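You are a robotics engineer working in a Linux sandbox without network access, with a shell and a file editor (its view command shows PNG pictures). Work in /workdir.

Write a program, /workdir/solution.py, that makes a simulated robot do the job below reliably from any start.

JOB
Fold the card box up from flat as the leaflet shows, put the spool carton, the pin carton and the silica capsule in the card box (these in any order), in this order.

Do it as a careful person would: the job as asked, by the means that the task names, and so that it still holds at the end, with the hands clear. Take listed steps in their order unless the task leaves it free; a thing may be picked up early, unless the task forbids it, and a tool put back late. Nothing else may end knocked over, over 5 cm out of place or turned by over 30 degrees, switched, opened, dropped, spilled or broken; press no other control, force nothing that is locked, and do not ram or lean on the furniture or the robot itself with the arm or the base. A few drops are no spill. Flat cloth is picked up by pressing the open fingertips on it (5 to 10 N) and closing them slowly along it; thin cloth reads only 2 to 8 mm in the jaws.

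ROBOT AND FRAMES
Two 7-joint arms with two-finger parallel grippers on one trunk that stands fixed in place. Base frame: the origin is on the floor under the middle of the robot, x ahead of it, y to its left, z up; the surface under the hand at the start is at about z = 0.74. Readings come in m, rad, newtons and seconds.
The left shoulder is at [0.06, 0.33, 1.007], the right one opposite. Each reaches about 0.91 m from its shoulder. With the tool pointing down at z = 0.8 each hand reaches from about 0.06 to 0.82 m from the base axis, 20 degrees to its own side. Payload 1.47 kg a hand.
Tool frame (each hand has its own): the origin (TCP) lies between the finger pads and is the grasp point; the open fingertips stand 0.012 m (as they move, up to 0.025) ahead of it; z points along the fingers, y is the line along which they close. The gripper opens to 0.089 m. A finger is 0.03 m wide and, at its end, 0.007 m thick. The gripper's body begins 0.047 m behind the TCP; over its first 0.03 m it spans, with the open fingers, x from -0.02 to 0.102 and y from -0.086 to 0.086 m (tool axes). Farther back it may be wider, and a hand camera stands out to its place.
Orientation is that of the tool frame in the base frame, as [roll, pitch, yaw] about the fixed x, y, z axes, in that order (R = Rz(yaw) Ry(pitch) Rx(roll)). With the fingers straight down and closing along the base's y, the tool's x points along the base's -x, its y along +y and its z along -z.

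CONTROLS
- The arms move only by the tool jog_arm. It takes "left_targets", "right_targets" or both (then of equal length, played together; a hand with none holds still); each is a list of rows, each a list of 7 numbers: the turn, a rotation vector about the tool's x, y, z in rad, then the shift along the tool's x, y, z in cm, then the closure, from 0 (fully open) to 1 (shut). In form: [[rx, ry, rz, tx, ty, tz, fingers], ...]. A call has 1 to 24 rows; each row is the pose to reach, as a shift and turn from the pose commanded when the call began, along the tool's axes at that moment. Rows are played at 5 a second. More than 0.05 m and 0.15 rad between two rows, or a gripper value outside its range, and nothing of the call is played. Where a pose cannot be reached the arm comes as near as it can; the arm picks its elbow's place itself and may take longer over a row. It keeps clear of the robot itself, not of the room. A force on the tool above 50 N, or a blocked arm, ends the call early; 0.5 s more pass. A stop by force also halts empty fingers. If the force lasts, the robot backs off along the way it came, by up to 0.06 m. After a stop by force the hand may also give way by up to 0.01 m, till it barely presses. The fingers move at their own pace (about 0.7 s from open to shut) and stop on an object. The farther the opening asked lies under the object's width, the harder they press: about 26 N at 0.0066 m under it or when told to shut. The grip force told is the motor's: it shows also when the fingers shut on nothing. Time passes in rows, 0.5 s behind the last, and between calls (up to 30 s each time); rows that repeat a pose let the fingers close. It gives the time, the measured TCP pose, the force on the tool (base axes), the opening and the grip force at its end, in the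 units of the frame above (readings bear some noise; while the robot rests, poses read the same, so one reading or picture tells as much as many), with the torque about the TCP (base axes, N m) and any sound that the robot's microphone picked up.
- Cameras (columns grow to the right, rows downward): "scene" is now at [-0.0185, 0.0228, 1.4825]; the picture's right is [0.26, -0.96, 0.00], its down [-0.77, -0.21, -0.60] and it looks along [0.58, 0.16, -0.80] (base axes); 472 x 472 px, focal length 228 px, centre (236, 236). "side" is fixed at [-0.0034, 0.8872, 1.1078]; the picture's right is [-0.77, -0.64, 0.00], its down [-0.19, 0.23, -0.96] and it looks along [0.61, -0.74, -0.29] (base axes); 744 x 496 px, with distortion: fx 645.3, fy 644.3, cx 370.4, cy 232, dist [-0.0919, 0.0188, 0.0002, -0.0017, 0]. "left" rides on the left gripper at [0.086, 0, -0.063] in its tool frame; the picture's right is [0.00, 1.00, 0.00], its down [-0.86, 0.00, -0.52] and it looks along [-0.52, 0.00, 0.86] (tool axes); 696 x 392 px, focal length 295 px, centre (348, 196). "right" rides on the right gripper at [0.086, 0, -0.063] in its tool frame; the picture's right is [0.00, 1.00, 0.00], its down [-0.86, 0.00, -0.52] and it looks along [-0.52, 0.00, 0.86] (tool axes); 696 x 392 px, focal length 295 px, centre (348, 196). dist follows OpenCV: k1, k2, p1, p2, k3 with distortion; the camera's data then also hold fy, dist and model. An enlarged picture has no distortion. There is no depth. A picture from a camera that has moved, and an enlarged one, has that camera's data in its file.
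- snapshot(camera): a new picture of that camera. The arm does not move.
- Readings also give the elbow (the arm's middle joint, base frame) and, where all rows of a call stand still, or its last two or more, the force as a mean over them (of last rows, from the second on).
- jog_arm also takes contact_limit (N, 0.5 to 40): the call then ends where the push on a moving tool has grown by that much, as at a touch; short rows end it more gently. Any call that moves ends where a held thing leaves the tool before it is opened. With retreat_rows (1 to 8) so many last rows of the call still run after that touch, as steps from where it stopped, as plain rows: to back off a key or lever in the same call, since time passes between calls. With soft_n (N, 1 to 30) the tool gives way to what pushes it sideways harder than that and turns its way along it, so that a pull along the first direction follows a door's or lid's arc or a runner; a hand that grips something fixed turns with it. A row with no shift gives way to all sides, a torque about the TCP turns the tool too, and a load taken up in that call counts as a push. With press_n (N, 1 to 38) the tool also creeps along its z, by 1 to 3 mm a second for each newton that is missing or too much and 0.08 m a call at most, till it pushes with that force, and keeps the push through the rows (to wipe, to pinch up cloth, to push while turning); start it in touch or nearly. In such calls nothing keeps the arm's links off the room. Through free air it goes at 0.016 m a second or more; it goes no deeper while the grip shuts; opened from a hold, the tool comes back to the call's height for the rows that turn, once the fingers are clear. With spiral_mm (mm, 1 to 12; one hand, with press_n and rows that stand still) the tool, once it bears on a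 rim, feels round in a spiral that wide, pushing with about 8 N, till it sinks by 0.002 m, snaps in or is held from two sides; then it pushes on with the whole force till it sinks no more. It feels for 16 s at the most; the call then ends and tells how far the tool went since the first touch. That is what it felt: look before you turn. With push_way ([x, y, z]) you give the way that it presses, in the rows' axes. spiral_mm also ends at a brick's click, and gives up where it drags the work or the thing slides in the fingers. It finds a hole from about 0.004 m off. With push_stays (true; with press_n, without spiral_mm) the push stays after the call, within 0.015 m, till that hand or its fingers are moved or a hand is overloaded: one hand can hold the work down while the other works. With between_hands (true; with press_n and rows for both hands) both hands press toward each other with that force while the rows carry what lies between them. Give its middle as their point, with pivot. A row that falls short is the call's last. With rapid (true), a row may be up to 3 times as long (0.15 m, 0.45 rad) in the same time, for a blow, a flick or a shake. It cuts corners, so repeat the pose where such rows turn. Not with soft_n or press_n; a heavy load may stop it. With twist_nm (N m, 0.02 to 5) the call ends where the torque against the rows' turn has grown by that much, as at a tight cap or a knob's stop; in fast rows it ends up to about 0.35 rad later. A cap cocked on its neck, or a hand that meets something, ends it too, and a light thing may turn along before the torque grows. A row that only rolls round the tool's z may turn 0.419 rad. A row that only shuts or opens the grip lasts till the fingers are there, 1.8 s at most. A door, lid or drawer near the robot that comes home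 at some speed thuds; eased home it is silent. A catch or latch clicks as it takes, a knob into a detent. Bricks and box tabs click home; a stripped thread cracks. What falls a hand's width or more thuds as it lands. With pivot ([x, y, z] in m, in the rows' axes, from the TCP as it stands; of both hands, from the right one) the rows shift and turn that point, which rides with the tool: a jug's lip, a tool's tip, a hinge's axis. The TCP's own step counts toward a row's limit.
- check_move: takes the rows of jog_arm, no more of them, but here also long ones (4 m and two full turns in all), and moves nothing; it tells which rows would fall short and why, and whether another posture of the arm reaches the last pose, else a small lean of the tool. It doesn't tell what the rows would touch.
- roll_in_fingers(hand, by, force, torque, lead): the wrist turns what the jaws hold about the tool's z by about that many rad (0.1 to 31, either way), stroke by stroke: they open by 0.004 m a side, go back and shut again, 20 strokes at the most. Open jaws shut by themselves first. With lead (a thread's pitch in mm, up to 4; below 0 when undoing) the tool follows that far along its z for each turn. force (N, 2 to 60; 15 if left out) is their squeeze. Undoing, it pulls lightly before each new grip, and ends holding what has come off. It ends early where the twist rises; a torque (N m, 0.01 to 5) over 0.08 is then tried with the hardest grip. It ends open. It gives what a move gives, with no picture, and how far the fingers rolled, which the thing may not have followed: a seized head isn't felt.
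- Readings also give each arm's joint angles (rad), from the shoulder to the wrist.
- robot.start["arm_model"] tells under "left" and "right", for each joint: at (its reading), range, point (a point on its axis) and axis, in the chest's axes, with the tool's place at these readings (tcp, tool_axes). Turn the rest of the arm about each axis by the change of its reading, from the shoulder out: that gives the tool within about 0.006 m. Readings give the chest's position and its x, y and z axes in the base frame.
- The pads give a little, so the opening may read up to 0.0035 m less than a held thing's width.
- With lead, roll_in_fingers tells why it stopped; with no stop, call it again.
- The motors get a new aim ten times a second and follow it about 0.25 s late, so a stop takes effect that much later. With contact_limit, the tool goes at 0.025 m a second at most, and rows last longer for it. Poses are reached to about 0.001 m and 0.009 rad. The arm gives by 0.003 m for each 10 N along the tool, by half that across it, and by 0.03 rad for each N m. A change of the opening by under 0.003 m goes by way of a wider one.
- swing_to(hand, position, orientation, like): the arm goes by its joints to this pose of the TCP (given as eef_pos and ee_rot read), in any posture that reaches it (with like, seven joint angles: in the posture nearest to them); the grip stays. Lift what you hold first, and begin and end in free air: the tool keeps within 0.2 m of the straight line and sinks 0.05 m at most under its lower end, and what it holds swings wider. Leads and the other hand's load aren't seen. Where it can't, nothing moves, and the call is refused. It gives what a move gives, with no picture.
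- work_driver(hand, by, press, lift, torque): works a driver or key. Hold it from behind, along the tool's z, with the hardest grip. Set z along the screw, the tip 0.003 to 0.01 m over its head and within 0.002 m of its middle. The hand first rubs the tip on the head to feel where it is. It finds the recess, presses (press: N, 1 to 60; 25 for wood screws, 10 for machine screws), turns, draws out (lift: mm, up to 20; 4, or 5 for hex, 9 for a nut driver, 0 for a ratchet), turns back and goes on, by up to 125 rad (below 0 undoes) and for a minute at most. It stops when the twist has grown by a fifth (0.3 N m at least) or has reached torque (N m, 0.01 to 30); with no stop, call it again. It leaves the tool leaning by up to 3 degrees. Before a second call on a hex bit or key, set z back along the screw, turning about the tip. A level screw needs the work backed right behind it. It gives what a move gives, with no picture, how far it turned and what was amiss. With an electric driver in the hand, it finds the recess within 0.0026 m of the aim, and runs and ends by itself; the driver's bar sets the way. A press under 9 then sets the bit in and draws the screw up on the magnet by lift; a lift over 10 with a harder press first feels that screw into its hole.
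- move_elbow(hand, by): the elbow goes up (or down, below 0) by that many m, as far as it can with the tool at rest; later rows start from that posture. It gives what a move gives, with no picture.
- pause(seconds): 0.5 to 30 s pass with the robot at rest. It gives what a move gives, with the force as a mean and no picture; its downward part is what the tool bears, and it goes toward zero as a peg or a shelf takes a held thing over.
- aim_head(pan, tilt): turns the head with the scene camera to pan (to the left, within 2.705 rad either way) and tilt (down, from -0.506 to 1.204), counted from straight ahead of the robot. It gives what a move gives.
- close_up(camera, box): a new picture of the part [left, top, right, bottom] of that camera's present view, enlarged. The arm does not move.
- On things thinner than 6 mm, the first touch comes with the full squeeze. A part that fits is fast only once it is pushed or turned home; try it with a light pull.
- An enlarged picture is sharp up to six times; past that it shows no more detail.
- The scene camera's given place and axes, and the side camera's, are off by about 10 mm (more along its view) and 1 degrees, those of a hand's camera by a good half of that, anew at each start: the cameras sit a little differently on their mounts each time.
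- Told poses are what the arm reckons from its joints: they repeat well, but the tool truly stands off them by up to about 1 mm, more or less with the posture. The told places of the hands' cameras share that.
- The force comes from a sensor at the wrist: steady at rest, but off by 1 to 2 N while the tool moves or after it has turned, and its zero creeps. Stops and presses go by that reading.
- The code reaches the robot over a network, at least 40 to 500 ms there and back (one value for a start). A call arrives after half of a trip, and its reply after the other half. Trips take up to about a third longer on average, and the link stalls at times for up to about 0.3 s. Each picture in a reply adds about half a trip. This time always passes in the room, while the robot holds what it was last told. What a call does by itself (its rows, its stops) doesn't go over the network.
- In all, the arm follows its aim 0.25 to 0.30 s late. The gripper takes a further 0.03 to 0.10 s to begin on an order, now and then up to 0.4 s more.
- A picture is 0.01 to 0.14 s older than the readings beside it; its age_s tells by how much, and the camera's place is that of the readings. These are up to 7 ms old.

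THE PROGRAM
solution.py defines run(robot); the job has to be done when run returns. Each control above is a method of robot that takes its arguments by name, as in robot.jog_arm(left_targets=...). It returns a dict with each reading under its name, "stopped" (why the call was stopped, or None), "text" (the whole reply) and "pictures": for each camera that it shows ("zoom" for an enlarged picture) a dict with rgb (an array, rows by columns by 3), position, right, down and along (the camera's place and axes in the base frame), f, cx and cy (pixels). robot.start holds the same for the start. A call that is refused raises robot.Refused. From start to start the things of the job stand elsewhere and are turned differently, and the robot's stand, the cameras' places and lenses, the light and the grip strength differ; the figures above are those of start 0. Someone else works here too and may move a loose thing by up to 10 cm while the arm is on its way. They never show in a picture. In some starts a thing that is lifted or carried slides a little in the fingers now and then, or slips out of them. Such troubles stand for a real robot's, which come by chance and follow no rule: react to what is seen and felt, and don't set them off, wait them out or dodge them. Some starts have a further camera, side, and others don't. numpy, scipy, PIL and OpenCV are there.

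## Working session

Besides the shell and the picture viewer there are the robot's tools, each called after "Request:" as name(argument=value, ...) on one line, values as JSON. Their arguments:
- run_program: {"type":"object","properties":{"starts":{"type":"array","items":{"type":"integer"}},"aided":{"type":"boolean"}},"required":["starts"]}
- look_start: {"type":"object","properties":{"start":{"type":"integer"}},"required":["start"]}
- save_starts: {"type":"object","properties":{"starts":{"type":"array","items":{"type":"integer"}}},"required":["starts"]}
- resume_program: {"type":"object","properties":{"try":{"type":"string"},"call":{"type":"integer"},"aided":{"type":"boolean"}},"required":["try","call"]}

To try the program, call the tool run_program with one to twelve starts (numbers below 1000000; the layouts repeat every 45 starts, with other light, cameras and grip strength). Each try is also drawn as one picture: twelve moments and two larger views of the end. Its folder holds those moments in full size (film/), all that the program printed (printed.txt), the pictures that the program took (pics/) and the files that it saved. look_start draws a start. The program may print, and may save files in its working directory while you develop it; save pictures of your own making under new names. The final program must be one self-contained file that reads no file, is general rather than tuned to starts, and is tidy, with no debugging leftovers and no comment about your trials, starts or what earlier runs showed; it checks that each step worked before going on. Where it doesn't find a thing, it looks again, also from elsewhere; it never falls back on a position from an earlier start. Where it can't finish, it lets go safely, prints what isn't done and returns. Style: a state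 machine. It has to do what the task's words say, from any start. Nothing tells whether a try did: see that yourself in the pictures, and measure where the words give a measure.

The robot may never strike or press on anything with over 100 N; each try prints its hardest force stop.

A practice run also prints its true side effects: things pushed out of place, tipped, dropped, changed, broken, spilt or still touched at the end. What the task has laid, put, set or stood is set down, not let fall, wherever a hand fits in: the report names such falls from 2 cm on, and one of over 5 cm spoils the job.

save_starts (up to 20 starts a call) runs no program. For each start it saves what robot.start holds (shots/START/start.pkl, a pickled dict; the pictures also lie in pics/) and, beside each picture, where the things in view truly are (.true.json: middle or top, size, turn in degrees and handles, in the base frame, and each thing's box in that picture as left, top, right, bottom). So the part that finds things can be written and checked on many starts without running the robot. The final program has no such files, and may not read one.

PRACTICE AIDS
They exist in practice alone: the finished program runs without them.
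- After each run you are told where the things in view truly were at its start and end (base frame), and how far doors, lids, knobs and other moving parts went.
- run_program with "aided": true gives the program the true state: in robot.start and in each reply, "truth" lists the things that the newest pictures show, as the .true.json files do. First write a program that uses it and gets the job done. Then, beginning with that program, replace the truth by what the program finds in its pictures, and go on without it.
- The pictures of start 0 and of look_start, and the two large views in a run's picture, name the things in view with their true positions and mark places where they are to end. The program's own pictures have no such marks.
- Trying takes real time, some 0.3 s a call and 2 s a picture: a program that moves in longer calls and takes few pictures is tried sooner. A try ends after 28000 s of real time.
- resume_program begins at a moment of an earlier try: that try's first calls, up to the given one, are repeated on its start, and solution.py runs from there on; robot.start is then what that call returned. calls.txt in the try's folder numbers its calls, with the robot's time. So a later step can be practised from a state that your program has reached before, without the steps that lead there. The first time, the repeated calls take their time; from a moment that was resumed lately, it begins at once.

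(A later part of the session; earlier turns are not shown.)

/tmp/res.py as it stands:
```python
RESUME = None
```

```bash
cd /workdir && sed -n 420,860p dev/main.py
```

```text
    tint = np.array(ITEMS[name]["tint"])
    along = view.tint @ tint / (tint @ tint)
    across = np.linalg.norm(view.tint - along[..., None] * tint, axis=2)
    mask = (along > (0.55 if name == CAPSULE else 0.3)) & (across < 0.12 + 0.2 * along)
    mask = cv2.morphologyEx(mask.astype(np.uint8), cv2.MORPH_CLOSE, disc(3))
    directions = np.array([level(angle)[:2] for angle in range(0, 360, 10)]).T
    best, least = None, 0.004
    for contour in cv2.findContours(mask, cv2.RETR_EXTERNAL, cv2.CHAIN_APPROX_NONE)[0]:
        hull = cv2.convexHull(contour)
        middle = view.ground(contour[:, 0] + 0.5, height + 0.02).mean(axis=0)
        scale = view.scale(middle)
        if not 4e-4 < cv2.contourArea(hull) / scale ** 2 < 0.03:
            continue
        extent = ((hull[:, 0] + 0.5) @ directions).max(axis=0)

        def placed(values):
            return Item(name, [values[0], values[1], TABLE_Z + height], values[2])

        def misses(values):
            return ((view.project(placed(values).solid(True)) @ directions).max(axis=0) - extent) / scale

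        for yaw in (0, 60, 120):
            fit = least_squares(misses, [*middle[:2], yaw], x_scale=[0.01, 0.01, 10],
                                loss="soft_l1", f_scale=0.001, max_nfev=30)
            miss = np.sqrt(np.mean(fit.fun ** 2))
            if miss < least:
                best, least = placed(fit.x), miss
    return best


def front_edge(views):
    """How far ahead the table begins, as seen from above it; None if no view shows that."""
    xs = np.arange(0.15, 0.65, 0.001)
    lines = np.stack(np.broadcast_arrays(xs, np.arange(-0.3, 0.4, 0.01)[:, None], TABLE_Z), axis=-1)
    found = []
    for view in views:
        pixels = view.project(lines)
        for table, other in zip(sample(view.table, pixels), sample(~view.table & (view.card < 0.5), pixels)):
            first = np.argmin(np.cumsum(table - other))
            if (first > 15 and other[first - 15:first - 2].mean() > 0.9
                    and table[first + 3:first + 15].mean() > 0.9 and xs[first] < view.place[0]):
                found.append(xs[first])
    return np.median(found) if len(found) >= 10 else None


class Table:
    """The table's front and right edges, and the room between the things that stay on it."""

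    CELL = 0.005
    GRID = np.stack(np.broadcast_arrays(np.arange(0.2, 1.1, CELL)[:, None], np.arange(-0.75, 0.75, CELL), TABLE_Z),
                    axis=-1)

    def __init__(self, front, view, solids):
        pixels = view.project(self.GRID)
        bare = sample(view.table, pixels) > 0.5
        x, y = self.GRID[..., 0], self.GRID[..., 1]
        self.front = front
        self.right = y[0, np.argmax(bare.sum(axis=0) * self.CELL > 0.2)]
        loose = sample(cv2.dilate(view.silhouette(solids), disc(4)), pixels) > 0
        taken = (~bare & ~loose & (x > front + 0.02) & (y > self.right + 0.02)).astype(np.uint8)
        taken = cv2.morphologyEx(taken, cv2.MORPH_OPEN, disc(2))
        self.rooms = self.CELL * (cv2.distanceTransform(1 - taken, cv2.DIST_L2, 5)
                                  - cv2.distanceTransform(taken, cv2.DIST_L2, 5))

    def room(self, points):
        """Level distance from the nearest thing that stays; below 0 over such a thing."""
        cells = np.round((points - self.GRID[0, 0])[..., :2] / self.CELL).astype(int)
        cells = np.clip(cells, 0, np.array(self.rooms.shape) - 1)
        return self.rooms[cells[..., 0], cells[..., 1]]


# ---------------------------------------------------------------- the arms

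class Arm:
    """The joints of one arm, to choose a posture with the elbow up and the wrist unflipped."""

    def __init__(self, model, chest):
        self.zero, self.limits = np.array(model["at"]), np.array(model["range"])
        self.points, self.axes = np.array(model["point"]), np.array([unit(axis) for axis in model["axis"]])
        self.tcp = np.array(model["tcp"])
        self.tool = Rotation.from_matrix(np.array(model["tool_axes"]).T).as_matrix()
        self.chest = np.array(chest)
        self.shoulder = self.chest + self.points[1]

    def forward(self, angles):
        """The tool's pose and its Jacobian."""
        turns = Rotation.from_rotvec(self.axes * (angles - self.zero)[:, None]).as_matrix()
        turned, origin, points, axes = np.eye(3), self.chest, [], []
        for turn, point, axis in zip(turns, self.points, self.axes):
            points.append(origin + turned @ point)
            axes.append(turned @ axis)
            origin, turned = origin + turned @ (point - turn @ point), turned @ turn
        pose = Pose(origin + turned @ self.tcp, turned @ self.tool, 0)
        return pose, np.hstack([np.cross(axes, pose.place - points), 0.3 * np.array(axes)]).T

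    def posture(self, goal):
        options = []
        for roll in (-2.0, 0.0, 2.0):
            angles = np.array([0.5, 0, 0, 2.0, 0, 1.0, roll])
            for step in range(50):
                pose, jacobian = self.forward(angles)
                miss = np.concatenate([goal.place - pose.place, 0.3 * pose.axes @ pose.turn_to(goal)])
                inverse = jacobian.T @ np.linalg.inv(jacobian @ jacobian.T + 1e-4 * np.eye(6))
                change = inverse @ miss - (np.eye(7) - inverse @ jacobian)[:, 2] * 0.3 * angles[2] * (step < 40)
                angles = np.clip(angles + change * 0.3 / max(0.3, np.abs(change).max()), *self.limits.T)
            options.append((200 * np.linalg.norm(miss) + abs(angles[2]) + abs(angles[4]), angles.tolist()))
        return min(options)[1]


class Hands:
    """Moves the two tools through poses given in the base frame."""

    def __init__(self, robot):
        self.robot, self.reply = robot, robot.start
        self.arms = {hand: Arm(robot.start["arm_model"][hand], robot.start["chest position"]) for hand in SIDE}
        self.aim = {hand: self.measured(hand) for hand in SIDE}
        self.holding = dict.fromkeys(SIDE)
        self.clicks = 0

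    def note(self, reply):
        self.reply = reply
        self.clicks += sum(line.count("click") for line in reply["text"].splitlines() if line.startswith("heard"))

    def measured(self, hand):
        axes = Rotation.from_euler("xyz", self.reply[hand + "_ee_rot"]).as_matrix()
        return Pose(self.reply[hand + "_eef_pos"], axes, self.reply[hand + "_grip_width"])

    def fingers(self):
        return [finger for hand in SIDE for finger in self.measured(hand).fingers()]

    def reach(self, hand, points):
        """Level offset of points from this hand's shoulder."""
        return (points - self.arms[hand].shoulder) * [1, 1, 0]

    def rows(self, paths, step):
        """Cuts the paths into rows that are short enough, as {hand: pose} each."""
        rows, last = [], self.aim
        for index in range(max(map(len, paths.values()))):
            goal = {hand: path[min(index, len(path) - 1)] for hand, path in paths.items()}
            count = 1 + int(max(max(np.linalg.norm(pose.place - last[hand].place) / step,
                                    np.linalg.norm(last[hand].turn_to(pose)) / 0.14) for hand, pose in goal.items()))
            rows += [{hand: last[hand].toward(pose, (i + 1) / count) for hand, pose in goal.items()}
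                     for i in range(count)]
            last = goal
        return rows

    def go(self, paths, step=0.03, **manner):
        """Plays {hand: poses}. Tells whether a touch ended it; any other stop is a setback."""
        rows = self.rows(paths, step)
        while rows:
            played, targets = rows[:24], {}
            for hand in paths:
                base = self.aim[hand]
                targets[hand + "_targets"] = [
                    np.concatenate([base.turn_to(row[hand]), (row[hand].place - base.place) @ base.axes * 100,
                                    [np.clip(1 - row[hand].width / OPEN, 0, 1)]]).tolist() for row in played]
            self.note(self.robot.jog_arm(**targets, **manner))
            stopped, text = self.reply["stopped"], self.reply["text"]
            short = "out of reach" in text
            ended = re.search(r"stopped in row (\d+)", text)
            done = min(int(ended.group(1)), len(played)) if ended else len(played)
            for hand, pose in played[done - 1].items():
                unsure = stopped or short or "press_n" in manner
                self.aim[hand] = self.measured(hand).opened(pose.width) if unsure else pose
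            self.check_holds()
            if stopped and "as much as was asked" in text:
                return True
            if short or (stopped and "left the tool" not in text):
                raise Setback(f"an arm was held up ({stopped or 'out of reach'})")
            rows = rows[max(done, 1):]
        return False

    def check_holds(self):
        for hand, width in self.holding.items():
            if width and self.measured(hand).width < width / 2:
                self.holding[hand] = None
                raise Setback(f"the {hand} hand lost what it held")

    def wait(self, seconds):
        self.note(self.robot.pause(seconds=seconds))

    def press(self, hand, force):
        """Bears down with this force and stays so. The aim also moves inward, as the loaded arm gives outward."""
        level_at_start = self.aim[hand].place[2]
        give = 0.0005 * (UP + 0.62 * unit(self.reach(hand, self.aim[hand].place)))
        for _ in range(6):
            felt = np.array(self.reply[hand + "_wrist_force"])
            if felt[2] > force - 3:
                return
            change = 0.0002 * felt * [1, 1, 0] - give * (force - felt[2])
            self.go({hand: [self.aim[hand].shifted(change)] * 2}, step=0.002)
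            if self.measured(hand).place[2] < level_at_start - 0.008:
                break
        raise Setback(f"the {hand} hand found nothing firm to press on")

    def grip(self, hand, width, slack):
        """Shuts the fingers and checks that they hold something of this width."""
        self.go({hand: [self.aim[hand].opened(0)] * 4})
        held = self.measured(hand).width
        if abs(held - width) > slack:
            raise Setback(f"the {hand} hand shut to {held * 1000:.0f} mm instead of {width * 1000:.0f} mm")
        self.holding[hand] = held

    def release(self, hand, width):
        self.holding[hand] = None
        self.go({hand: [self.aim[hand].opened(width)] * 3})

    def rise(self, hand):
        """Takes the tool straight up, clear of the work."""
        missing = TABLE_Z + CLEAR - self.aim[hand].place[2]
        if missing > 0.005:
            self.go({hand: [self.aim[hand].raised(missing)]})

    def rest_pose(self, hand):
        return Pose([0.33, SIDE[hand] * 0.52, TABLE_Z + 0.24], tool_axes(-UP, AHEAD), self.aim[hand].width)

    def swing(self, hand, pose, bound_for=None):
        """Goes by the joints to a pose in free air, in the posture that suits where it is bound for next."""
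        def direct(goal, like):
            self.note(self.robot.swing_to(hand=hand, position=goal.place.tolist(), like=self.arms[hand].posture(like),
                                          orientation=Rotation.from_matrix(goal.axes).as_euler("xyz").tolist()))
            stopped = self.reply["stopped"]
            self.aim[hand] = (self.measured(hand) if stopped else goal).opened(self.aim[hand].width)
            if stopped:
                raise Setback(f"the {hand} arm was held up ({stopped})")

        self.rise(hand)
        try:
            direct(pose, bound_for or pose)
        except self.robot.Refused:
            between = Pose([0.45, SIDE[hand] * 0.33, TABLE_Z + 0.3], tool_axes(-UP, AHEAD), 0)
            direct(between, between)
            direct(pose, bound_for or pose)

    def rest(self, *hands):
        """Takes hands aside, out of the way and out of the head camera's view of the table."""
        for hand in hands:
            if np.linalg.norm(self.aim[hand].place - self.rest_pose(hand).place) > 0.01:
                self.swing(hand, self.rest_pose(hand))


# ---------------------------------------------------------------- finger poses for the folds

def wall_finger(box, angle, radius=0.05, behind=0.002):
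    """The right hand's fingertip behind the front wall when that is folded to this angle.

    Where it has to bear down, it also draws toward the crease, so that the blank is not shoved away.
    """
    forward = np.interp(angle, [20, 90], [0.55, 0.15]) - 7 * (radius - 0.05)
    drawn = np.interp(angle, [125, 155], [0, 0.005])
    v = -WALL - radius * cos(angle) - behind * sin(angle) + np.interp(angle, [0, 50], [0, 0.003]) - drawn
    z = CARD / 2 + radius * sin(angle) - behind * cos(angle) - drawn
    return Pose.of_tips(box.point(-0.015 - drawn, v, z), tool_axes(forward * box.v + 0.45 * box.u - UP, box.v), corner=1)


def ear_finger(box, end, wall, angle, height=0.016):
    """The fingers behind an ear when that is folded to this angle."""
    out, inward = end * box.u, -wall * box.v
    along, behind = out * cos(angle) + inward * sin(angle), out * sin(angle) - inward * cos(angle)
    hinge = box.point(end * EAR, wall * (WALL + 0.003), height)
    return Pose.of_tips(hinge + 0.04 * along + 0.016 * behind, tool_axes(-0.1 * out - 0.1 * box.v - UP, box.v))


def flap_finger(box, end, angle, radius=0.112):
    """The fingertips under an end flap that stands at this angle."""
    out = end * box.u
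    along, below = out * cos(angle) + UP * sin(angle), out * sin(angle) - UP * cos(angle)
    return Pose.of_tips(box.point(end * OUTER, 0, CARD / 2) + radius * along + 0.005 * below,
                        tool_axes(-out - UP, box.v))


def straddle(box, end, u, z, width, lean):
    """Open fingers over an end wall, leaning outward, with the inner fingertip at (u, z)."""
    middle = box.point(end * (u + width / 2 * cos(lean)), 0, z - width / 2 * sin(lean))
    return Pose.of_tips(middle, tool_axes(-UP * cos(lean) - end * box.u * sin(lean), box.v), width)


def roll_fingers(box, end, angle):
    """One finger backs the outer wall; the other bears on the inner wall, which points up at 90 and down at 270.

    Toward the end that finger rises against the other, so that the tabs ride over the floor to their slots.
    """
    radius, top = np.interp(angle, [180, 240], [0.042, 0.052]), min(angle, 180)
    u = OUTER + (INNER - TOP) * cos(top) + radius * cos(angle) + CARD / 2 * sin(angle)
    z = RIM - CARD / 2 + (INNER - TOP) * sin(top) + radius * sin(angle) - CARD / 2 * cos(angle)
    z = max(z, np.interp(angle, [245, 270], [0.018, 0.022]))
    lean = np.interp(angle, [160, 180, 220, 245, 270], [45, 40, 12, -8, -1])
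    backed = (OUTER + 0.002 - u) / cos(lean) + (RIM - z) * max(0, -sin(lean))
    return straddle(box, end, u, z, min(0.075, backed + np.interp(angle, [130, 175], [0.04, 0])), lean)


# ---------------------------------------------------------------- the job

class Job:
    """The state machine. Each state does one piece of work, checks it and names the next state."""

    TRIES = {"survey": 4, "make_room": 16, "slide": 10, "fold_wall": 7, "turn_box": 7, "fold_ear": 10,
             "raise_end": 7, "roll_end": 7, "pack": 14, "check": 4}

    def __init__(self, robot):
        self.robot, self.hands = robot, Hands(robot)
        self.tries = Counter()
        self.cameras = self.overview = self.box = self.spot = self.table = None
        self.items = {}
        self.holder = self.held_wall = None
        self.walls_up = self.ears_in = 0
        self.raised, self.locked, self.packed = set(), set(), set()

    def run(self):
        state, trouble = "survey", None
        while state != "done":
            self.tries[state] += 1
            if self.tries[state] > self.TRIES[state]:
                break
            try:
                state = getattr(self, state)()
            except (Setback, self.robot.Refused) as setback:
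                trouble = setback
                print(f"{state}: {setback}")
                self.withdraw()
        self.withdraw()
        if state == "done":
            print("The box is folded and holds the spool carton, the pin carton and the silica capsule.")
        else:
            undone = ["folding the box"] * (len(self.locked) < 2)
            undone += [f"putting the {name} in" for name in ITEMS if name not in self.packed]
            print(f"Gave up at '{state}' (last trouble: {trouble}). Not done: {', '.join(undone) or 'the last check'}.")

    def withdraw(self):
        """Sets down what is carried, lets go and takes both hands aside; the steadying hand goes last."""
        hands = self.hands
        for hand in ("left", "right") if self.holder == "right" else ("right", "left"):
            try:
                if hands.holding[hand] and hand != self.holder:
                    self.lower(hand, hands.aim[hand].raised(TABLE_Z + 0.025 - hands.aim[hand].place[2]))
            except (Setback, self.robot.Refused) as setback:
                print(f"setting down: {setback}")
            try:
                width = hands.measured(hand).width
                if hands.holding[hand] or hand == self.holder or width > hands.aim[hand].width + 0.002:
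                    hands.release(hand, min(OPEN, width + 0.016))
                hands.rest(hand)
            except (Setback, self.robot.Refused) as setback:
                print(f"withdrawing: {setback}")
        self.holder = None

    # ------------------------------------------------------------ looking

    def view(self, camera):
        reply = self.robot.snapshot(camera=camera)
        return View(self.cameras[camera], reply["pictures"][camera], self.hands.fingers())

    def close_view(self, point, radius):
        """An enlarged picture from the head camera round a point."""
        middle, half = self.overview.project(point), radius * self.overview.scale(point)
        corner = np.clip(middle - half, 0, np.array(self.overview.card.shape[::-1]) - 2 * half)
        reply = self.robot.close_up(camera="scene", box=[int(edge) for edge in (*corner, *(corner + 2 * half))])
        return View(self.cameras["scene"], reply["pictures"]["zoom"], self.hands.fingers())

    def view_from_above(self, hand, point, heading=0.0, height=0.2):
        """Takes a hand's camera over a point, as far as the arm reaches with ease, and gives its view."""
        place = point * [1, 1, 0] + UP * (TABLE_Z + height)
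        offset = self.hands.reach(hand, place)
        place += unit(offset) * np.clip(np.linalg.norm(offset), 0.3, 0.66) - offset
        self.hands.swing(hand, Pose(place, tool_axes(-UP, level(heading)), 0))
        return self.view(hand)

    def observe(self, *views, unsure=(), otherwise=None):
        """Finds the box anew in these views and one from the head.

        Unsure creases may stand at any angle. If that doesn't fit, the search starts from the
        angles in otherwise and takes no crease for granted.
        """
        views = [*views, self.close_view(self.box.point(0, 0, 0.03), 0.33)]

        def fitted(start, creases):
            box = search_box(start, views, creases)
            box = fit_box(box, views, {name: 8 if name in creases else 4 if abs(box[name]) > 10 else 0.5
                                       for name in CREASES})
            return max(misfit(box, view) for view in views), box

        fits = [fitted(self.box, unsure)]
        if fits[0][0] > 6e-4:
            fits.append(fitted(self.box.but(otherwise or {}), [name for name in CREASES if name[0] != "top"]))
        area, box = fits[-1] if fits[-1][0] < 0.8 * fits[0][0] else fits[0]
        if area > 25e-4:
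            raise Setback("the box does not look as it should")
        self.box = box.facing_robot()
        return self.box

    def find(self, name):
        """Finds an item from the head, and failing that from above with either hand."""
        known = self.items.get(name)
        if known:
            places = [(known.foot, 0.2)]
        else:
            places = []
        side = np.sign(ITEMS[name]["place"]) or -1
        places += [(np.array([0.58, y * side, TABLE_Z]), 0.38) for y in (0.3, -0.3)]
        for place, radius in places:
            if item := find_item(name, self.close_view(place, radius)):
                self.items[name] = item
                return item
        self.let_go()
        for place in [self.box.centre] + [np.array([x, y * side, TABLE_Z]) for y in (0.3, -0.3) for x in (0.45, 0.65)]:
            hand = "left" if place[1] > 0 else "right"
            self.hands.rest(OTHER[hand])
            if item := find_item(name, self.view_from_above(hand, place, height=0.28)):
                self.items[name] = item
                return item
        raise Setback(f"the {name} is not to be seen")

    def survey(self):
        """Finds the blank, corrects the cameras' places by its known outline, and maps the table."""
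        self.hands.rest("right", "left")
        self.robot.aim_head(pan=(0.0, 0.3, -0.3, 0.0)[self.tries["survey"] - 1], tilt=0.92)
        self.cameras = {"scene": Camera(0.02, 0.015), "left": Camera(0.012, 0.008), "right": Camera(0.012, 0.008)}
        self.overview = self.view("scene")
        box = find_blank(self.overview)
        if box is None:
            raise Setback("the flat box is not to be seen")
        views = [self.close_view(box.centre, 0.33)]
        for hand, side in SIDE.items():
            views += [self.view_from_above(hand, box.centre + 0.05 * level(heading), heading, 0.25)
                      for heading in (-90 * side, 0, 90 * side)]
            self.hands.rest(hand)
        self.box = fit_box(box, views, {}, list(self.cameras.values())).facing_robot()
        front = front_edge(views[1:])
        if front is None or max(misfit(self.box, view) for view in views) > 12e-4:
            raise Setback("the views of the flat box and the table do not agree")
        solids = self.box.folded("solid") + [self.find(name).solid() for name in ITEMS]
        self.hands.rest(*SIDE)
        self.table = Table(front, self.view("scene"), solids)
        self.spot = self.choose_spot()
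        return "make_room"

    # ------------------------------------------------------------ room to work

    def work_distance(self, spot, points):
        """How far points lie from all that the blank and the fingers sweep over when it is folded at a spot."""
        local = spot.local(points)
```

```bash
cd /workdir && sed -n 860,1400p dev/main.py
```

```text
        local = spot.local(points)
        distances = [beyond(local, 0.39, 0.025), beyond(local, 0.18, 0.135), beyond(local, 0.245, 0.07)]
        if self.walls_up < 2:
            distances.append(np.linalg.norm(local[..., :2], axis=-1) - 0.255)
        if self.walls_up == 0:
            for part in np.linspace(0.1, 1.1, 11):
                local = self.box.toward(spot, part).local(points)
                distances += [beyond(local, 0.245, 0.07), beyond(local, EAR_TIP, WALL_EDGE)]
        return np.min(distances, axis=0)

    def in_the_way(self, spot):
        return [name for name, item in self.items.items() if self.work_distance(spot, item.solid()).min() < 0.015]

    def choose_spot(self):
        """The place to fold at: a long wall overhangs the table, both arms reach and little has to be moved."""
        def cost(spot):
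            swept = Table.GRID[self.work_distance(spot, Table.GRID) <= 0]
            cramped = max(0, 0.03 - self.table.room(swept).min()) + max(0, self.table.right + 0.4 - spot["y"])
            return 30 * cramped + len(self.in_the_way(spot)) + 4 * abs(spot["y"] - 0.04)

        x = self.table.front + WALL + 0.026
        return min((Box({"x": x, "y": y, "yaw": 0.0})
                    for y in span(np.interp(x, [0.35, 0.5], [0, -0.04]), np.interp(x, [0.35, 0.5], [0.04, 0.12]), 0.01)),
                   key=cost)

    def at_spot(self):
        return all(abs(self.box[key] - self.spot[key]) < slack for key, slack in (("x", 0.006), ("y", 0.012), ("yaw", 3)))

    def parking_place(self, hand, item):
        """The nearest place for an item that is out of the way, well on the table and in reach."""
        grid, radius = Table.GRID, item.length / 2
        reach = np.linalg.norm(self.hands.reach(hand, grid), axis=-1)
        margins = [self.work_distance(self.spot, grid) - radius - 0.025, self.table.room(grid) - radius - 0.04,
                   grid[..., 0] - self.table.front - radius - 0.03, grid[..., 1] - self.table.right - radius - 0.02,
                   reach - 0.32, 0.73 - reach]
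        margins += [other.distance(grid) - radius - 0.035 for other in self.items.values() if other.name != item.name]
        margin = np.min(margins, axis=0)
        merit = 20 * np.minimum(margin, 0.02) - np.linalg.norm(grid - item.foot, axis=-1) - (margin < 0)
        best = np.unravel_index(np.argmax(merit), merit.shape)
        if margin[best] < -0.01:
            raise Setback(f"there is no room to put the {item.name} aside")
        return grid[best]

    def make_room(self):
        """Puts aside an item that lies in the way of the folding, or goes on with that if none does."""
        self.let_go()
        self.hands.rest(*SIDE)
        self.observe()
        for name in ITEMS:
            self.find(name)
        names = self.in_the_way(self.spot)
        if not names:
            return ("slide", "turn_box", "fold_ear")[self.walls_up]
        item = self.items[names[-1]]
        hand = self.hand_for(item)
        place = self.parking_place(hand, item)
        item, grasp = self.pick(hand, item)
        heading = bearing(grasp.axes[:, 0])
        goal = min((grasp.turned(item.foot, UP, turn - heading).shifted(place - item.foot) for turn in range(0, 360, 15)),
                   key=lambda pose: self.awkwardness(hand, pose, item.name))
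        self.carry(hand, goal, 0.042 if self.walls_up == 0 else RIM + 0.015)
        self.set_down(hand, goal)
        self.items[item.name] = Item(item.name, place, bearing(goal.axes[:, 0]))
        return "make_room"

    # ------------------------------------------------------------ handling the items

    def hand_for(self, item):
        return "left" if item.foot[1] > 0.06 else "right"

    def grasp_pose(self, hand, item, heading):
        """Open fingers round an item, leaning outward if it lies at the end of the arm's reach."""
        offset = self.hands.reach(hand, item.foot)
        lean = np.clip((np.linalg.norm(offset) - 0.70) / 0.0036, 0, 40)
        axes = tool_axes(unit(offset) * sin(lean) - UP * cos(lean), level(heading))
        middle = item.foot + UP * (item.height - 0.008)
        return Pose.of_tips(middle + axes[:, 2] * 0.011, axes, item.width).opened(item.width + 0.028)

    def awkwardness(self, hand, pose, name):
        """A cost for holding an item so: little room for camera and fingers, a wrist near its limit, a low camera."""
        camera = pose.place + pose.axes @ [0.1, 0, -0.063]
        sides = np.array([pose.place + pose.axes @ [x, y, 0.01] for x in (-0.015, 0.015) for y in (-0.045, 0.045)])
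        tight = max(0, 0.02 - self.table.room(camera) - 0.3 * (camera[2] - TABLE_Z))
        tight += max(0, 0.03 - self.table.room(sides).min())
        tight += sum(max(0, 0.015 - other.distance(sides).min()) for other in self.items.values() if other.name != name)
        twist = abs(wrap(bearing(pose.axes[:, 0]) - bearing(self.hands.reach(hand, pose.place))))
        askew = abs(pose.axes[2, 1]) + max(0, -pose.axes[2, 0])
        return 100 * tight + twist / 180 + 10 * (twist > 165) + 10 * askew

    def pick(self, hand, item):
        """Comes down on an item, looking again on the way, and grips it. Gives the item as seen and the grip's pose."""
        hands, name = self.hands, item.name
        hands.rest(OTHER[hand])
        headings = range(0, 360, 15) if name == CAPSULE else (item.yaw, item.yaw + 180)
        heading = min(headings, key=lambda turn: self.awkwardness(hand, self.grasp_pose(hand, item, turn), name))
        grasp = self.grasp_pose(hand, item, heading)
        hands.swing(hand, grasp.shifted(-0.14 * grasp.axes[:, 2]))
        for height, slack in ((0.12, 0.025), (0.035, 0.008)):
            hands.go({hand: [grasp.shifted(-height * grasp.axes[:, 2])] * 2})
            seen = find_item(name, self.view(hand), item.foot[2] - TABLE_Z)
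            if seen is None:
                raise Setback(f"the {name} is no longer under the hand")
            turn = 0 if name == CAPSULE else wrap(seen.yaw - heading, 180)
            moved = np.linalg.norm(seen.foot - item.foot) > slack or abs(turn) > 20
            item = self.items[name] = seen
            if moved:
                raise Setback(f"the {name} lies elsewhere now")
            heading += turn
            grasp = self.grasp_pose(hand, item, heading)
        if hands.go({hand: [grasp.shifted(-0.03 * grasp.axes[:, 2]), grasp]}, step=0.006, contact_limit=6):
            raise Setback(f"a finger met something beside the {name}")
        hands.go({hand: [grasp.opened(item.width + gap) for gap in (0.018, 0.01, 0.004, 0)]})
        hands.grip(hand, item.width, 0.005)
        return item, grasp.opened(0)

    def carry(self, hand, goal, height):
        """Carries what is held to this height over a goal, turning the wrist the way that it can turn."""
        hands = self.hands
        start, end = hands.aim[hand], goal.raised(height)
        start = start.raised(end.place[2] - start.place[2])
        (from_arm, from_tool), (to_arm, to_tool) = (
            (bearing(hands.reach(hand, pose.place)), bearing(pose.axes[:, 0])) for pose in (start, end))
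        turn = to_arm + wrap(to_tool - to_arm) - from_arm - wrap(from_tool - from_arm)
        path = [start.turned(start.place, UP, turn * part).shifted((end.place - start.place) * part)
                for part in np.linspace(0, 1, 4)]
        hands.go({hand: path + [end]}, step=0.025)

    def lower(self, hand, goal):
        return self.hands.go({hand: [goal]}, step=0.003, contact_limit=3)

    def set_down(self, hand, goal):
        """Lowers what is held till it stands, and only then lets go."""
        hands = self.hands
        if not self.lower(hand, goal.raised(-0.006)) or hands.aim[hand].place[2] > goal.place[2] + 0.02:
            raise Setback("what the hand holds did not come to stand where it should")
        hands.release(hand, hands.measured(hand).width + 0.014)
        hands.rise(hand)

    # ------------------------------------------------------------ folding

    def slide(self):
        """Draws the flat blank toward the spot with a fingertip of each hand."""
        hands, box = self.hands, self.observe()
        if self.at_spot():
            return "fold_wall"

        def stroke(hand, box):
            length = max(np.linalg.norm(box.point(u, 0, 0) - self.spot.point(u, 0, 0)) for u in (-0.14, 0.14))
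            points = np.array([box.toward(self.spot, part).point(SIDE[hand] * 0.14, 0, CARD)
                               for part in np.linspace(0, min(1.05 + 0.004 / length, 0.2 / length), 5)])
            offsets = hands.reach(hand, points)
            lean = 22 if np.linalg.norm(offsets, axis=1).max() > 0.58 else -12
            out = unit(offsets.mean(axis=0))
            axes = tool_axes(out * sin(lean) - UP * cos(lean), AHEAD)
            return [Pose.of_tips(point, axes, corner=-np.sign(lean)) for point in points]

        for hand in SIDE:
            over = stroke(hand, box)[0]
            if np.linalg.norm(over.place - hands.aim[hand].place) > 0.15:
                hands.swing(hand, over.raised(CLEAR - 0.02))
        hands.go({hand: [stroke(hand, box)[0].raised(0.025)] * 3 for hand in SIDE})
        if np.linalg.norm(self.observe().centre - box.centre) > 0.015:
            return "make_room"
        strokes = {hand: stroke(hand, box) for hand in SIDE}
        hands.go({hand: path[:1] for hand, path in strokes.items()}, step=0.008)
        hands.go({hand: path[:1] * 3 + path for hand, path in strokes.items()}, step=0.007, press_n=7)
        hands.go({hand: [hands.aim[hand].raised(0.03)] for hand in SIDE})
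        hands.aim = {hand: hands.measured(hand).opened(0) for hand in SIDE}
        return "slide"

    def fold_wall(self):
        """The left hand pins the floor; the right one folds the front wall so far over that it springs back upright."""
        hands, wall = self.hands, ("wall", FRONT)
        hands.rest("right")
        box = self.observe(self.view_from_above("left", self.box.centre + 0.02 * AHEAD), unsure=[wall])
        if box[wall] < 30 and not self.at_spot():
            return "make_room"
        pin = Pose.of_tips(box.point(0.025, 0.012, CARD), tool_axes(-UP - 0.4 * box.u, box.u), corner=1)
        hands.swing("left", pin.raised(CLEAR - 0.02))
        if box[wall] < 30:
            way_in = [wall_finger(box, 0, radius, 0.03) for radius in (0.078, 0.058)]
            way_in += [wall_finger(box, 0, 0.05, behind) for behind in span(0.03, 0.002, 0.004)]
            way_in += [wall_finger(box, angle) for angle in (5, 10, 15)]
        else:
            way_in = [wall_finger(box, 20, 0.085)]
        hands.swing("right", way_in[0].raised(0.13), way_in[0])
        hands.go({"left": [pin.raised(0.1)] * 3 + [pin.raised(0.012), pin, pin], "right": [way_in[0].raised(0.07)]})
        hands.press("left", 26)
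        over = 156 if box[wall] < 78 else 163
        hands.go({"right": way_in + [wall_finger(box, angle) for angle in (*span(20, 130, 10), *span(134, over, 4))]})
        hands.wait(7)
        hands.go({"right": [wall_finger(box, angle) for angle in span(over, 65, 15)]})
        hands.rest("right")
        ears = [("ear", end, FRONT) for end in SIDE.values()]
        self.box = box.but({wall: 90, **dict.fromkeys(ears, -32)})
        box = self.observe(self.view_from_above("left", box.centre + 0.02 * AHEAD), unsure=[wall, *ears])
        if box[wall] < 86:
            return "fold_wall"
        self.walls_up += 1
        return "make_room"

    def grip_wall(self, hand, wall, u):
        """Takes a long wall between the fingers, u from its middle, and holds it just short of upright."""
        hands = self.hands

        def pose(box):
            up_the_wall = UP * cos(2) + wall * box.v * sin(2)
            return Pose(box.point(u, wall * WALL, 0) + 0.05 * up_the_wall,
                        tool_axes(-up_the_wall, SIDE[hand] * box.u), 0.045)

        hands.swing(hand, pose(self.box).raised(CLEAR - 0.05))
        hands.go({hand: [pose(self.box).raised(0.09)] * 2})
        grip = pose(self.observe(self.view(hand)))
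        if np.linalg.norm(grip.raised(0.09).place - hands.aim[hand].place) > 0.02:
            raise Setback("the box lies elsewhere now")
        self.holder, self.held_wall = hand, wall
        hands.go({hand: [grip.raised(0.05), grip] + [grip.opened(width) for width in (0.03, 0.018, 0.01, 0.005)]},
                 step=0.02)
        hands.grip(hand, CARD, 0.0015)

    def let_go(self):
        if self.holder:
            hand, self.holder = self.holder, None
            self.hands.release(hand, 0.03)
            self.hands.rise(hand)

    def turn_box(self):
        """Takes the blank by its upright wall and turns it round, so that the other long wall overhangs."""
        self.hands.rest(*SIDE)
        hands, box = self.hands, self.observe()
        wall = max((FRONT, BACK), key=lambda wall: box["wall", wall])
        if wall == BACK and self.at_spot():
            return "fold_wall"
        self.grip_wall("left", wall, 0)
        box, start = self.box, hands.aim["left"]
        turn = -box["yaw"] - 180 * (wall == FRONT)
        path = [start.turned(box.centre, UP, turn * part).shifted((self.spot.centre - box.centre) * part)
                for part in np.linspace(0, 1, 2 + int(abs(turn) / 7.5))]
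        try:
            hands.go({"left": [pose.raised(0.007) for pose in path] + path[-1:] * 2})
        finally:
            now = hands.aim["left"]
            turned = now.axes @ start.axes.T
            x, y, _ = now.place + turned @ (box.centre - start.place)
            self.box = box.but({"x": x, "y": y, "yaw": bearing(turned @ box.v)}).facing_robot()
        self.let_go()
        return "turn_box"

    def steady_for(self, hand, wall=None):
        """Has the other hand hold a long wall, and gives the box as this hand then sees it.

        Unless a wall is named, it is one that sags outward, since that lifts its ears into the inner wall's way.
        """
        if wall is None:
            wall = min((FRONT, BACK), key=lambda wall: self.box["wall", wall] - 3 * (wall == self.held_wall))
        if (self.holder, self.held_wall) != (OTHER[hand], wall):
            self.let_go()
            self.hands.rest(hand)
            self.grip_wall(OTHER[hand], wall, -0.06 * SIDE[hand])
        return self.look_at_end(hand)

    def look_at_end(self, hand, **doubts):
        view = self.view_from_above(hand, self.box.point(SIDE[hand] * 0.125, 0.01, 0), height=CLEAR)
        return self.observe(view, **doubts)

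    def fold_ear(self):
        """Sweeps an ear well into the box, so that it springs back square, while the other hand holds its wall."""
        order = [("right", FRONT), ("right", BACK), ("left", BACK), ("left", FRONT)]
        if self.ears_in == len(order):
            return "raise_end"
        hand, wall = order[self.ears_in]
        hands, end, box = self.hands, SIDE[hand], self.steady_for(hand, wall)
        ear = ("ear", end, wall)
        sweep = [ear_finger(box, end, wall, angle) for angle in span(min(box[ear], 0) - 28, 146, 12)]
        back = [ear_finger(box, end, wall, angle) for angle in span(146, 60, 15)]
        hands.go({hand: [sweep[0].raised(0.075)] * 3 + sweep[:1]})
        if hands.go({hand: sweep}, contact_limit=14):
            hands.go({hand: [hands.aim[hand].shifted(0.01 * end * box.u)]})
            raise Setback("an ear is caught")
        hands.wait(4)
        hands.go({hand: back + [back[-1].raised(0.075)]})
        self.box = box.but({ear: 88})
        if self.look_at_end(hand, unsure=[ear])[ear] >= 76:
            self.ears_in += 1
        return "fold_ear"

    def raise_end(self):
        """Tips the box a little, so that a finger gets under an end flap, and folds the outer wall up."""
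        hand = next((hand for hand in ("left", "right") if hand not in self.raised), None)
        if hand is None:
            return "roll_end"
        hands, end, box = self.hands, SIDE[hand], self.steady_for(hand)
        if box["outer", end] < 30:
            held, outside = hands.aim[self.holder], flap_finger(box, end, 4, 0.15)
            tipped = [held.turned(box.point(-end * 0.2, 0, 0), end * box.v, angle) for angle in (0, 5, 2.5)]
            hands.swing(hand, outside.raised(CLEAR - 0.02))
            hands.go({hand: [outside.raised(0.02), outside, flap_finger(box, end, 5, 0.115)], self.holder: tipped[:2]})
            hands.go({hand: [flap_finger(box, end, angle) for angle in span(12, 100, 8)],
                      self.holder: tipped[1:] + [held]})
            hands.wait(3)
            hands.go({hand: [flap_finger(box, end, angle) for angle in span(100, 40, 12)]
                      + [flap_finger(box, end, 35, 0.16)]})
            self.box = box.but({("outer", end): 48})
            box = self.look_at_end(hand, unsure=[("outer", end)])
        if box["outer", end] >= 30:
            self.raised.add(hand)
        return "raise_end"

    def roll_end(self):
        """Rolls an inner wall over the ears, squeezes it home and presses its tabs into their slots."""
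        hand = next((hand for hand in ("right", "left") if hand not in self.locked), None)
        if hand is None:
            return "pack"
        hands, end, box = self.hands, SIDE[hand], self.steady_for(hand)
        creases = [(name, end) for name in ("outer", "top", "inner")]
        sprung = dict(zip(creases, (52, 50, 50)))
        if box["outer", end] < 80:
            if box["top", end] + box["inner", end] < 45:
                path = [flap_finger(box, end, 22, 0.16)] + [flap_finger(box, end, angle) for angle in span(22, 100, 8)]
                path += [roll_fingers(box, end, angle) for angle in span(110, 270, 5)]
            else:
                path = [flap_finger(box, end, 15, 0.1)] + [flap_finger(box, end, angle, 0.055) for angle in span(30, 88, 8)]
                path += [straddle(box, end, 0.103, 0.085, 0.04, 75), straddle(box, end, 0.08, 0.088, 0.062, 60)]
                path += [roll_fingers(box, end, angle) for angle in span(175, 270, 5)]
            hands.swing(hand, path[0].raised(0.11))
            self.box = box.but(sprung)
            hands.go({hand: path}, step=0.015)
            hands.grip(hand, 3 * CARD, 0.003)
            hands.release(hand, 0.0105)
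            hands.go({hand: [hands.aim[hand].raised(-0.004)] * 2}, step=0.002)
            hands.release(hand, 0.03)
            self.box = box.but(dict(zip(creases, (90, 82, 98))))
            box = self.look_at_end(hand, otherwise=sprung)
        if box["outer", end] < 80:
            return "roll_end"
        top = Pose.of_tips(box.point(end * 0.0995, 0, RIM + 0.002), tool_axes(-UP, box.v))
        hands.go({hand: [top.raised(0.04)] * 2 + [top.raised(0.008), top]})
        hands.press(hand, 26)
        hands.wait(2)
        self.box = box.but(dict.fromkeys(creases, 90))
        if self.look_at_end(hand, otherwise=sprung)["outer", end] >= 80:
            self.locked.add(hand)
        return "roll_end"

    # ------------------------------------------------------------ packing

    def inside(self, item):
        u, v, _ = np.abs(self.box.local(item.solid())).max(axis=0)
        return u < EAR and v < WALL + 0.003

    def pack(self):
        """Sets the next item down on the floor of the box."""
        name = next((name for name in ITEMS if name not in self.packed), None)
        if name is None:
            return "check"
        self.let_go()
        self.hands.rest(*SIDE)
        box, item = self.observe(), self.find(name)
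        if self.inside(item):
            self.packed.add(name)
            return "pack"
        hand = self.hand_for(item)
        item, grasp = self.pick(hand, item)

        def goal(box):
            heading = box["yaw"] - SIDE[hand] * 90 * (name == CAPSULE)
            place = box.point(ITEMS[name]["place"], 0, CARD)
            return grasp.turned(item.foot, UP, heading - bearing(grasp.axes[:, 0])).shifted(place - item.foot)

        self.carry(hand, goal(box), RIM + 0.015)
        box = self.observe(self.view(hand))
        self.hands.go({hand: [goal(box).raised(RIM + 0.01)]})
        self.set_down(hand, goal(box))
        item = find_item(name, self.view(hand), CARD)
        if item and self.inside(item):
            self.items[name] = item
            self.packed.add(name)
        return "pack"

    def check(self):
        """Looks into the box: both ends must still be shut, and all three items inside."""
        self.hands.rest("left")
        view = self.view_from_above("right", self.box.point(0, -0.02, 0), height=CLEAR)
        box = self.observe(view)
        self.locked = {hand for hand, end in SIDE.items() if box["outer", end] >= 80}
        self.packed = {name for name in ITEMS if (item := find_item(name, view, CARD)) and self.inside(item)}
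        if len(self.locked) < 2:
            return "roll_end"
        return "done" if len(self.packed) == len(ITEMS) else "pack"


def run(robot):
    Job(robot).run()
```

```bash
cd /workdir && ./b.sh && cat b.sh dev/wrap.py dev/lg.sh && ls runs 2>/dev/null | tail -8; ls
```

```text
#!/bin/bash
# b.sh [RUN CALL [extra.py]] : dev build (optionally resuming the state entered at CALL);  b.sh final : plain copy
cd /workdir
if [ "$1" = final ]; then cp dev/main.py solution.py; exit; fi
python3 - "$1" "$2" > /tmp/res.py <<'P'
import sys,pickle,zlib,base64,glob
r=None
if sys.argv[1] and sys.argv[1]!='-':
    f=open(glob.glob(f'runs/{sys.argv[1]}*')[0]+'/states.pkl','rb')
    while True:
        x=pickle.load(f)
        if x[0]==int(sys.argv[2]): r=base64.b64encode(zlib.compress(pickle.dumps(x))).decode(); break
print('RESUME =',repr(r))
P
cat dev/main.py /tmp/res.py dev/wrap.py $3 > solution.py; python3 -m py_compile solution.py

# ======================= dev wrapper =======================
import pickle as _pk, time as _tm, traceback as _tb
np.set_printoptions(precision=4,suppress=True,linewidth=200)
_L=open('log.txt','w')
def log(*a): _print(*a,file=_L); _L.flush()
_print=print
def print(*a): log('PRINT',*a); _print(*a)
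_T={}; _SEEN=set(); _N=[0]; _PICS=[]; _NOW=[0]
class _Rob:
    def __init__(s,r):
        s._r=r; s.Refused=r.Refused; s.start=dict(r.start); s._note(r.start)
    def _note(s,r):
        tr=r.get('truth') or []
        if tr: _SEEN.clear()
        for t in tr: _T[t['name']]=t; _SEEN.add(t['name'])
        _NOW[0]=r.get('time',_NOW[0])
    def __getattr__(s,n):
        f=getattr(s._r,n)
        def g(**k):
            try: r=f(**k)
            except s.Refused as e:
                log('   REFUSED',n,str(e)[:300],k if n=='swing_to' else ''); raise
            _N[0]+=1; s._note(r)
            ex=[l for l in r['text'].split('\n') if l and not l.startswith(('left_','right_','chest','head','time')) and 'joints allow' not in l and not l.startswith('stops so far')]
            if ex and n not in('snapshot','close_up'): log(f'   ![{_N[0]}]',n,[e.replace('the force on the tool changed by as much as was asked; the commanded pose now lies on the row\'s line, as far along as the tool got','touch')[:230] for e in ex])
            if n in('jog_arm','swing_to','pause'):
                _C.write(f"{_N[0]} {_NOW[0]:.1f} {n} {[x for x in k if 'targets' not in x] if n=='jog_arm' else ''} "+' | '.join(f"{h[0]} {np.round(r[h+'_eef_pos'],4)} F{np.round(r[h+'_wrist_force'],1)} w{r[h+'_grip_width']:.4f} q{np.round(r[h+'_joint angles'],1)}" for h in SIDE if n=='pause' or h+'_targets' in k or k.get('hand')==h)+'\n'); _C.flush()
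            return r
        return g
_C=open('moves.txt','w')
def truebox(yaw0=0):
    if 'card box' not in _T: return None
    b=_T['card box']; yaw=np.radians(b['yaw']); e=np.array([np.cos(yaw),np.sin(yaw)]); n=np.array([-e[1],e[0]]); c=np.array(b['centre'][:2])
    A=[[1,0,0],[0,1,0],[0,0,0.057]]; y=[0,0,0]
    for k,(a,d) in {'left outer wall':(-.1083,0),'right outer wall':(.1083,0),'front wall':(0,-.0666),'back wall':(0,.0666)}.items():
        if 'card box '+k in _SEEN:
            r=a*e+d*n; y+=list(_T['card box '+k]['pivot'][:2]-c-r); A+=[[1,0,-r[1]],[0,1,r[0]]]
    x=np.linalg.lstsq(np.array(A),np.array(y),rcond=None)[0]
    Y=np.degrees(yaw+x[2])+90; f=1
    if abs(wrap(Y-yaw0))>90: Y+=180; f=-1
    V={'x':c[0]+x[0],'y':c[1]+x[1],'yaw':wrap(Y)}; g=lambda n:_T.get('card box '+n,{}).get('now',0)
    for w,k in(('front',-f),('back',f)):
        V['wall',k]=g(w+' wall')
        for d,s in(('left',f),('right',-f)):
            V['ear',s,k]=g(f'{d} {w} ear'); V['outer',s]=g(d+' outer wall'); V['top',s]=g(d+' wall top'); V['inner',s]=g(d+' inner wall')
    return Box(V)
def _nm(n): return n[0][0].upper()+(('r','','l')[n[1]+1] if n[0]!='wall' else '')+(('f','','b')[n[-1]+1] if n[0] in('wall','ear') else '')
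def show(box,tag=''):
    t=truebox(box['yaw'])
    s=f"  [{_N[0]}] {tag} ({box['x']:.3f},{box['y']:.3f},{box['yaw']:.1f})"
    if t: s+=f" err({(box['x']-t['x'])*1e3:.1f},{(box['y']-t['y'])*1e3:.1f},{box['yaw']-t['yaw']:.1f})"
    log(s,' '.join(f"{_nm(n)}={box[n]:.0f}"+(f"/{t[n]:.0f}" if t else '') for n in CREASES if abs(box[n])>3 or t and abs(t[n])>3))
_vi=View.__init__
def _v(s,camera,picture,*a):
    _vi(s,camera,picture,*a); s.n=_N[0]; t=truebox()
    d={k:picture[k] for k in('position','right','down','along','f','cx','cy')}
    d['png']=cv2.imencode('.png',np.asarray(picture['rgb']))[1]
    d.update(n=_N[0],cam=[k for k,c in _J[0].cameras.items() if c is camera][0],error=camera.error.copy(),colour=camera.table_colour.copy(),true=t and t.values,T={k:v for k,v in _T.items() if not k.startswith('card box ')},state=_S[0],box=_J[0].box and _J[0].box.values,hands={h:(m.place,m.axes,m.width) for h in SIDE for m in [_J[0].hands.measured(h)]})
    _pk.dump(d,_P); _P.flush()
View.__init__=_v; _P=open('views.pkl','wb'); _J=[None]; _S=['']; _MF=[]
_mf=misfit
def misfit(b,v):
    m=_mf(b,v); _MF.append(round(m*1e4,1)); return m
_ob=Job.observe
def _o(s,*v,**k):
    _MF.clear(); t=_tm.process_time()
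    try: return _ob(s,*v,**k)
    finally: show(s.box,f'obs {[float(m) for m in _MF]} {_tm.process_time()-t:.1f}s')
Job.observe=_o
_fi=find_item
def find_item(name,view,*a,**k):
    it=_fi(name,view,*a,**k); t=_T.get(name)
    log(f'  [{view.n}] item',name,None if it is None else f'{it.foot[:2]} {wrap(it.yaw,180):.0f}',f"err {np.round((it.foot[:2]-t['centre'][:2])*1e3,1)} {wrap(it.yaw-t['yaw']-90,180)*(name!=CAPSULE):.0f} z{t['centre'][2]} tilt {t['tilt']}" if t and it else t and (t['centre'],t['tilt']) or '')
    return it
def _state(n):
    f=getattr(Job,n)
    def g(s):
        _S[0]=n; log(f'[{_N[0]}] t={_NOW[0]:.0f} STATE {n} clicks {s.hands.clicks}')
        _pk.dump((_N[0],n,_dump(s)),_K); _K.flush()
        r=f(s)
        if n=='survey': show(s.box,f'survey {[float(m) for m in _MF]}'); log('  table',s.table.front,s.table.right,'spot',s.spot['y'],*[f'{k} {c.error}' for k,c in s.cameras.items()])
        return r
    setattr(Job,n,g)
_K=open('states.pkl','wb')
_CL={c.__name__:c for c in(Box,Item,Table,Camera,Pose,View)}
def _enc(o):
    if type(o).__name__ in _CL: return ('OBJ',type(o).__name__,_enc({k:(np.zeros(v.shape,bool) if k=='card' else v) for k,v in o.__dict__.items() if not(isinstance(o,View) and k in('light','tint','table'))}))
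    if type(o) is dict: return {k:_enc(v) for k,v in o.items()}
    return o
def _dec(o):
    if type(o) is tuple and len(o)==3 and isinstance(o[0],str) and o[0]=='OBJ':
        x=object.__new__(_CL[o[1]]); x.__dict__.update(_dec(o[2])); return x
    if type(o) is dict: return {k:_dec(v) for k,v in o.items()}
    return o
def _dump(s): return _enc({'job':{k:v for k,v in s.__dict__.items() if k not in('robot','hands')},'hands':{k:v for k,v in s.hands.__dict__.items() if k not in('robot','reply','arms')},'model':{k:s.robot.start[k] for k in('arm_model','chest position')}})
for _n in Job.TRIES: _state(_n)
def run(robot):
    r=_Rob(robot); t0=_tm.time()
    if RESUME:
        import zlib,base64
        _N[0],st,d=_pk.loads(zlib.decompress(base64.b64decode(RESUME))); d=_dec(d)
        r.start=dict(r.pause(seconds=0.5)); r.start.update(d['model'])
    j=_J[0]=Job(r)
    if RESUME: j.__dict__.update(d['job']); j.hands.__dict__.update(d['hands']); j.tries[st]-=1; j.survey=lambda:st; j.tries['survey']=0
    try: EXPERIMENT(j) if 'EXPERIMENT' in globals() else j.run()
    except Exception: log(_tb.format_exc()); _print('CRASH')
    log('END',_N[0],_NOW[0],'real',round(_tm.time()-t0))
    if j.box: show(j.box,'end')
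#!/bin/bash
# compact summary of runs: lg.sh PREFIX
for d in /workdir/runs/$1*; do echo "== $(basename $d)"; python3 - $d <<'P'
import sys,re
out=[];last=None
for l in open(sys.argv[1]+'/log.txt'):
    m=re.match(r'\[(\d+)\].*STATE (\w+)',l)
    if m:
        if last==m[2]: out[-1]+='+'
        else: out.append(f'{m[2]}@{m[1]}')
        last=m[2]
    elif l.startswith('PRINT') or 'REFUSED' in l or 'Error' in l or l.startswith('END'): out.append('\n   '+l.strip()[:170]+'\n'); last=None
    elif 'heard' in l: out.append('<'+re.search(r"heard: ([^']*)",l)[1]+'>')
print(' '.join(out).replace('\n \n','\n').rstrip())
P
done
027_start38
028_start22
028_start36
028_start38
028_start7
029_start22
029_start36
029_start7
__pycache__
b.sh
dev
last.sh
mk.sh
pics
runs
shots
solution.py
start0
```

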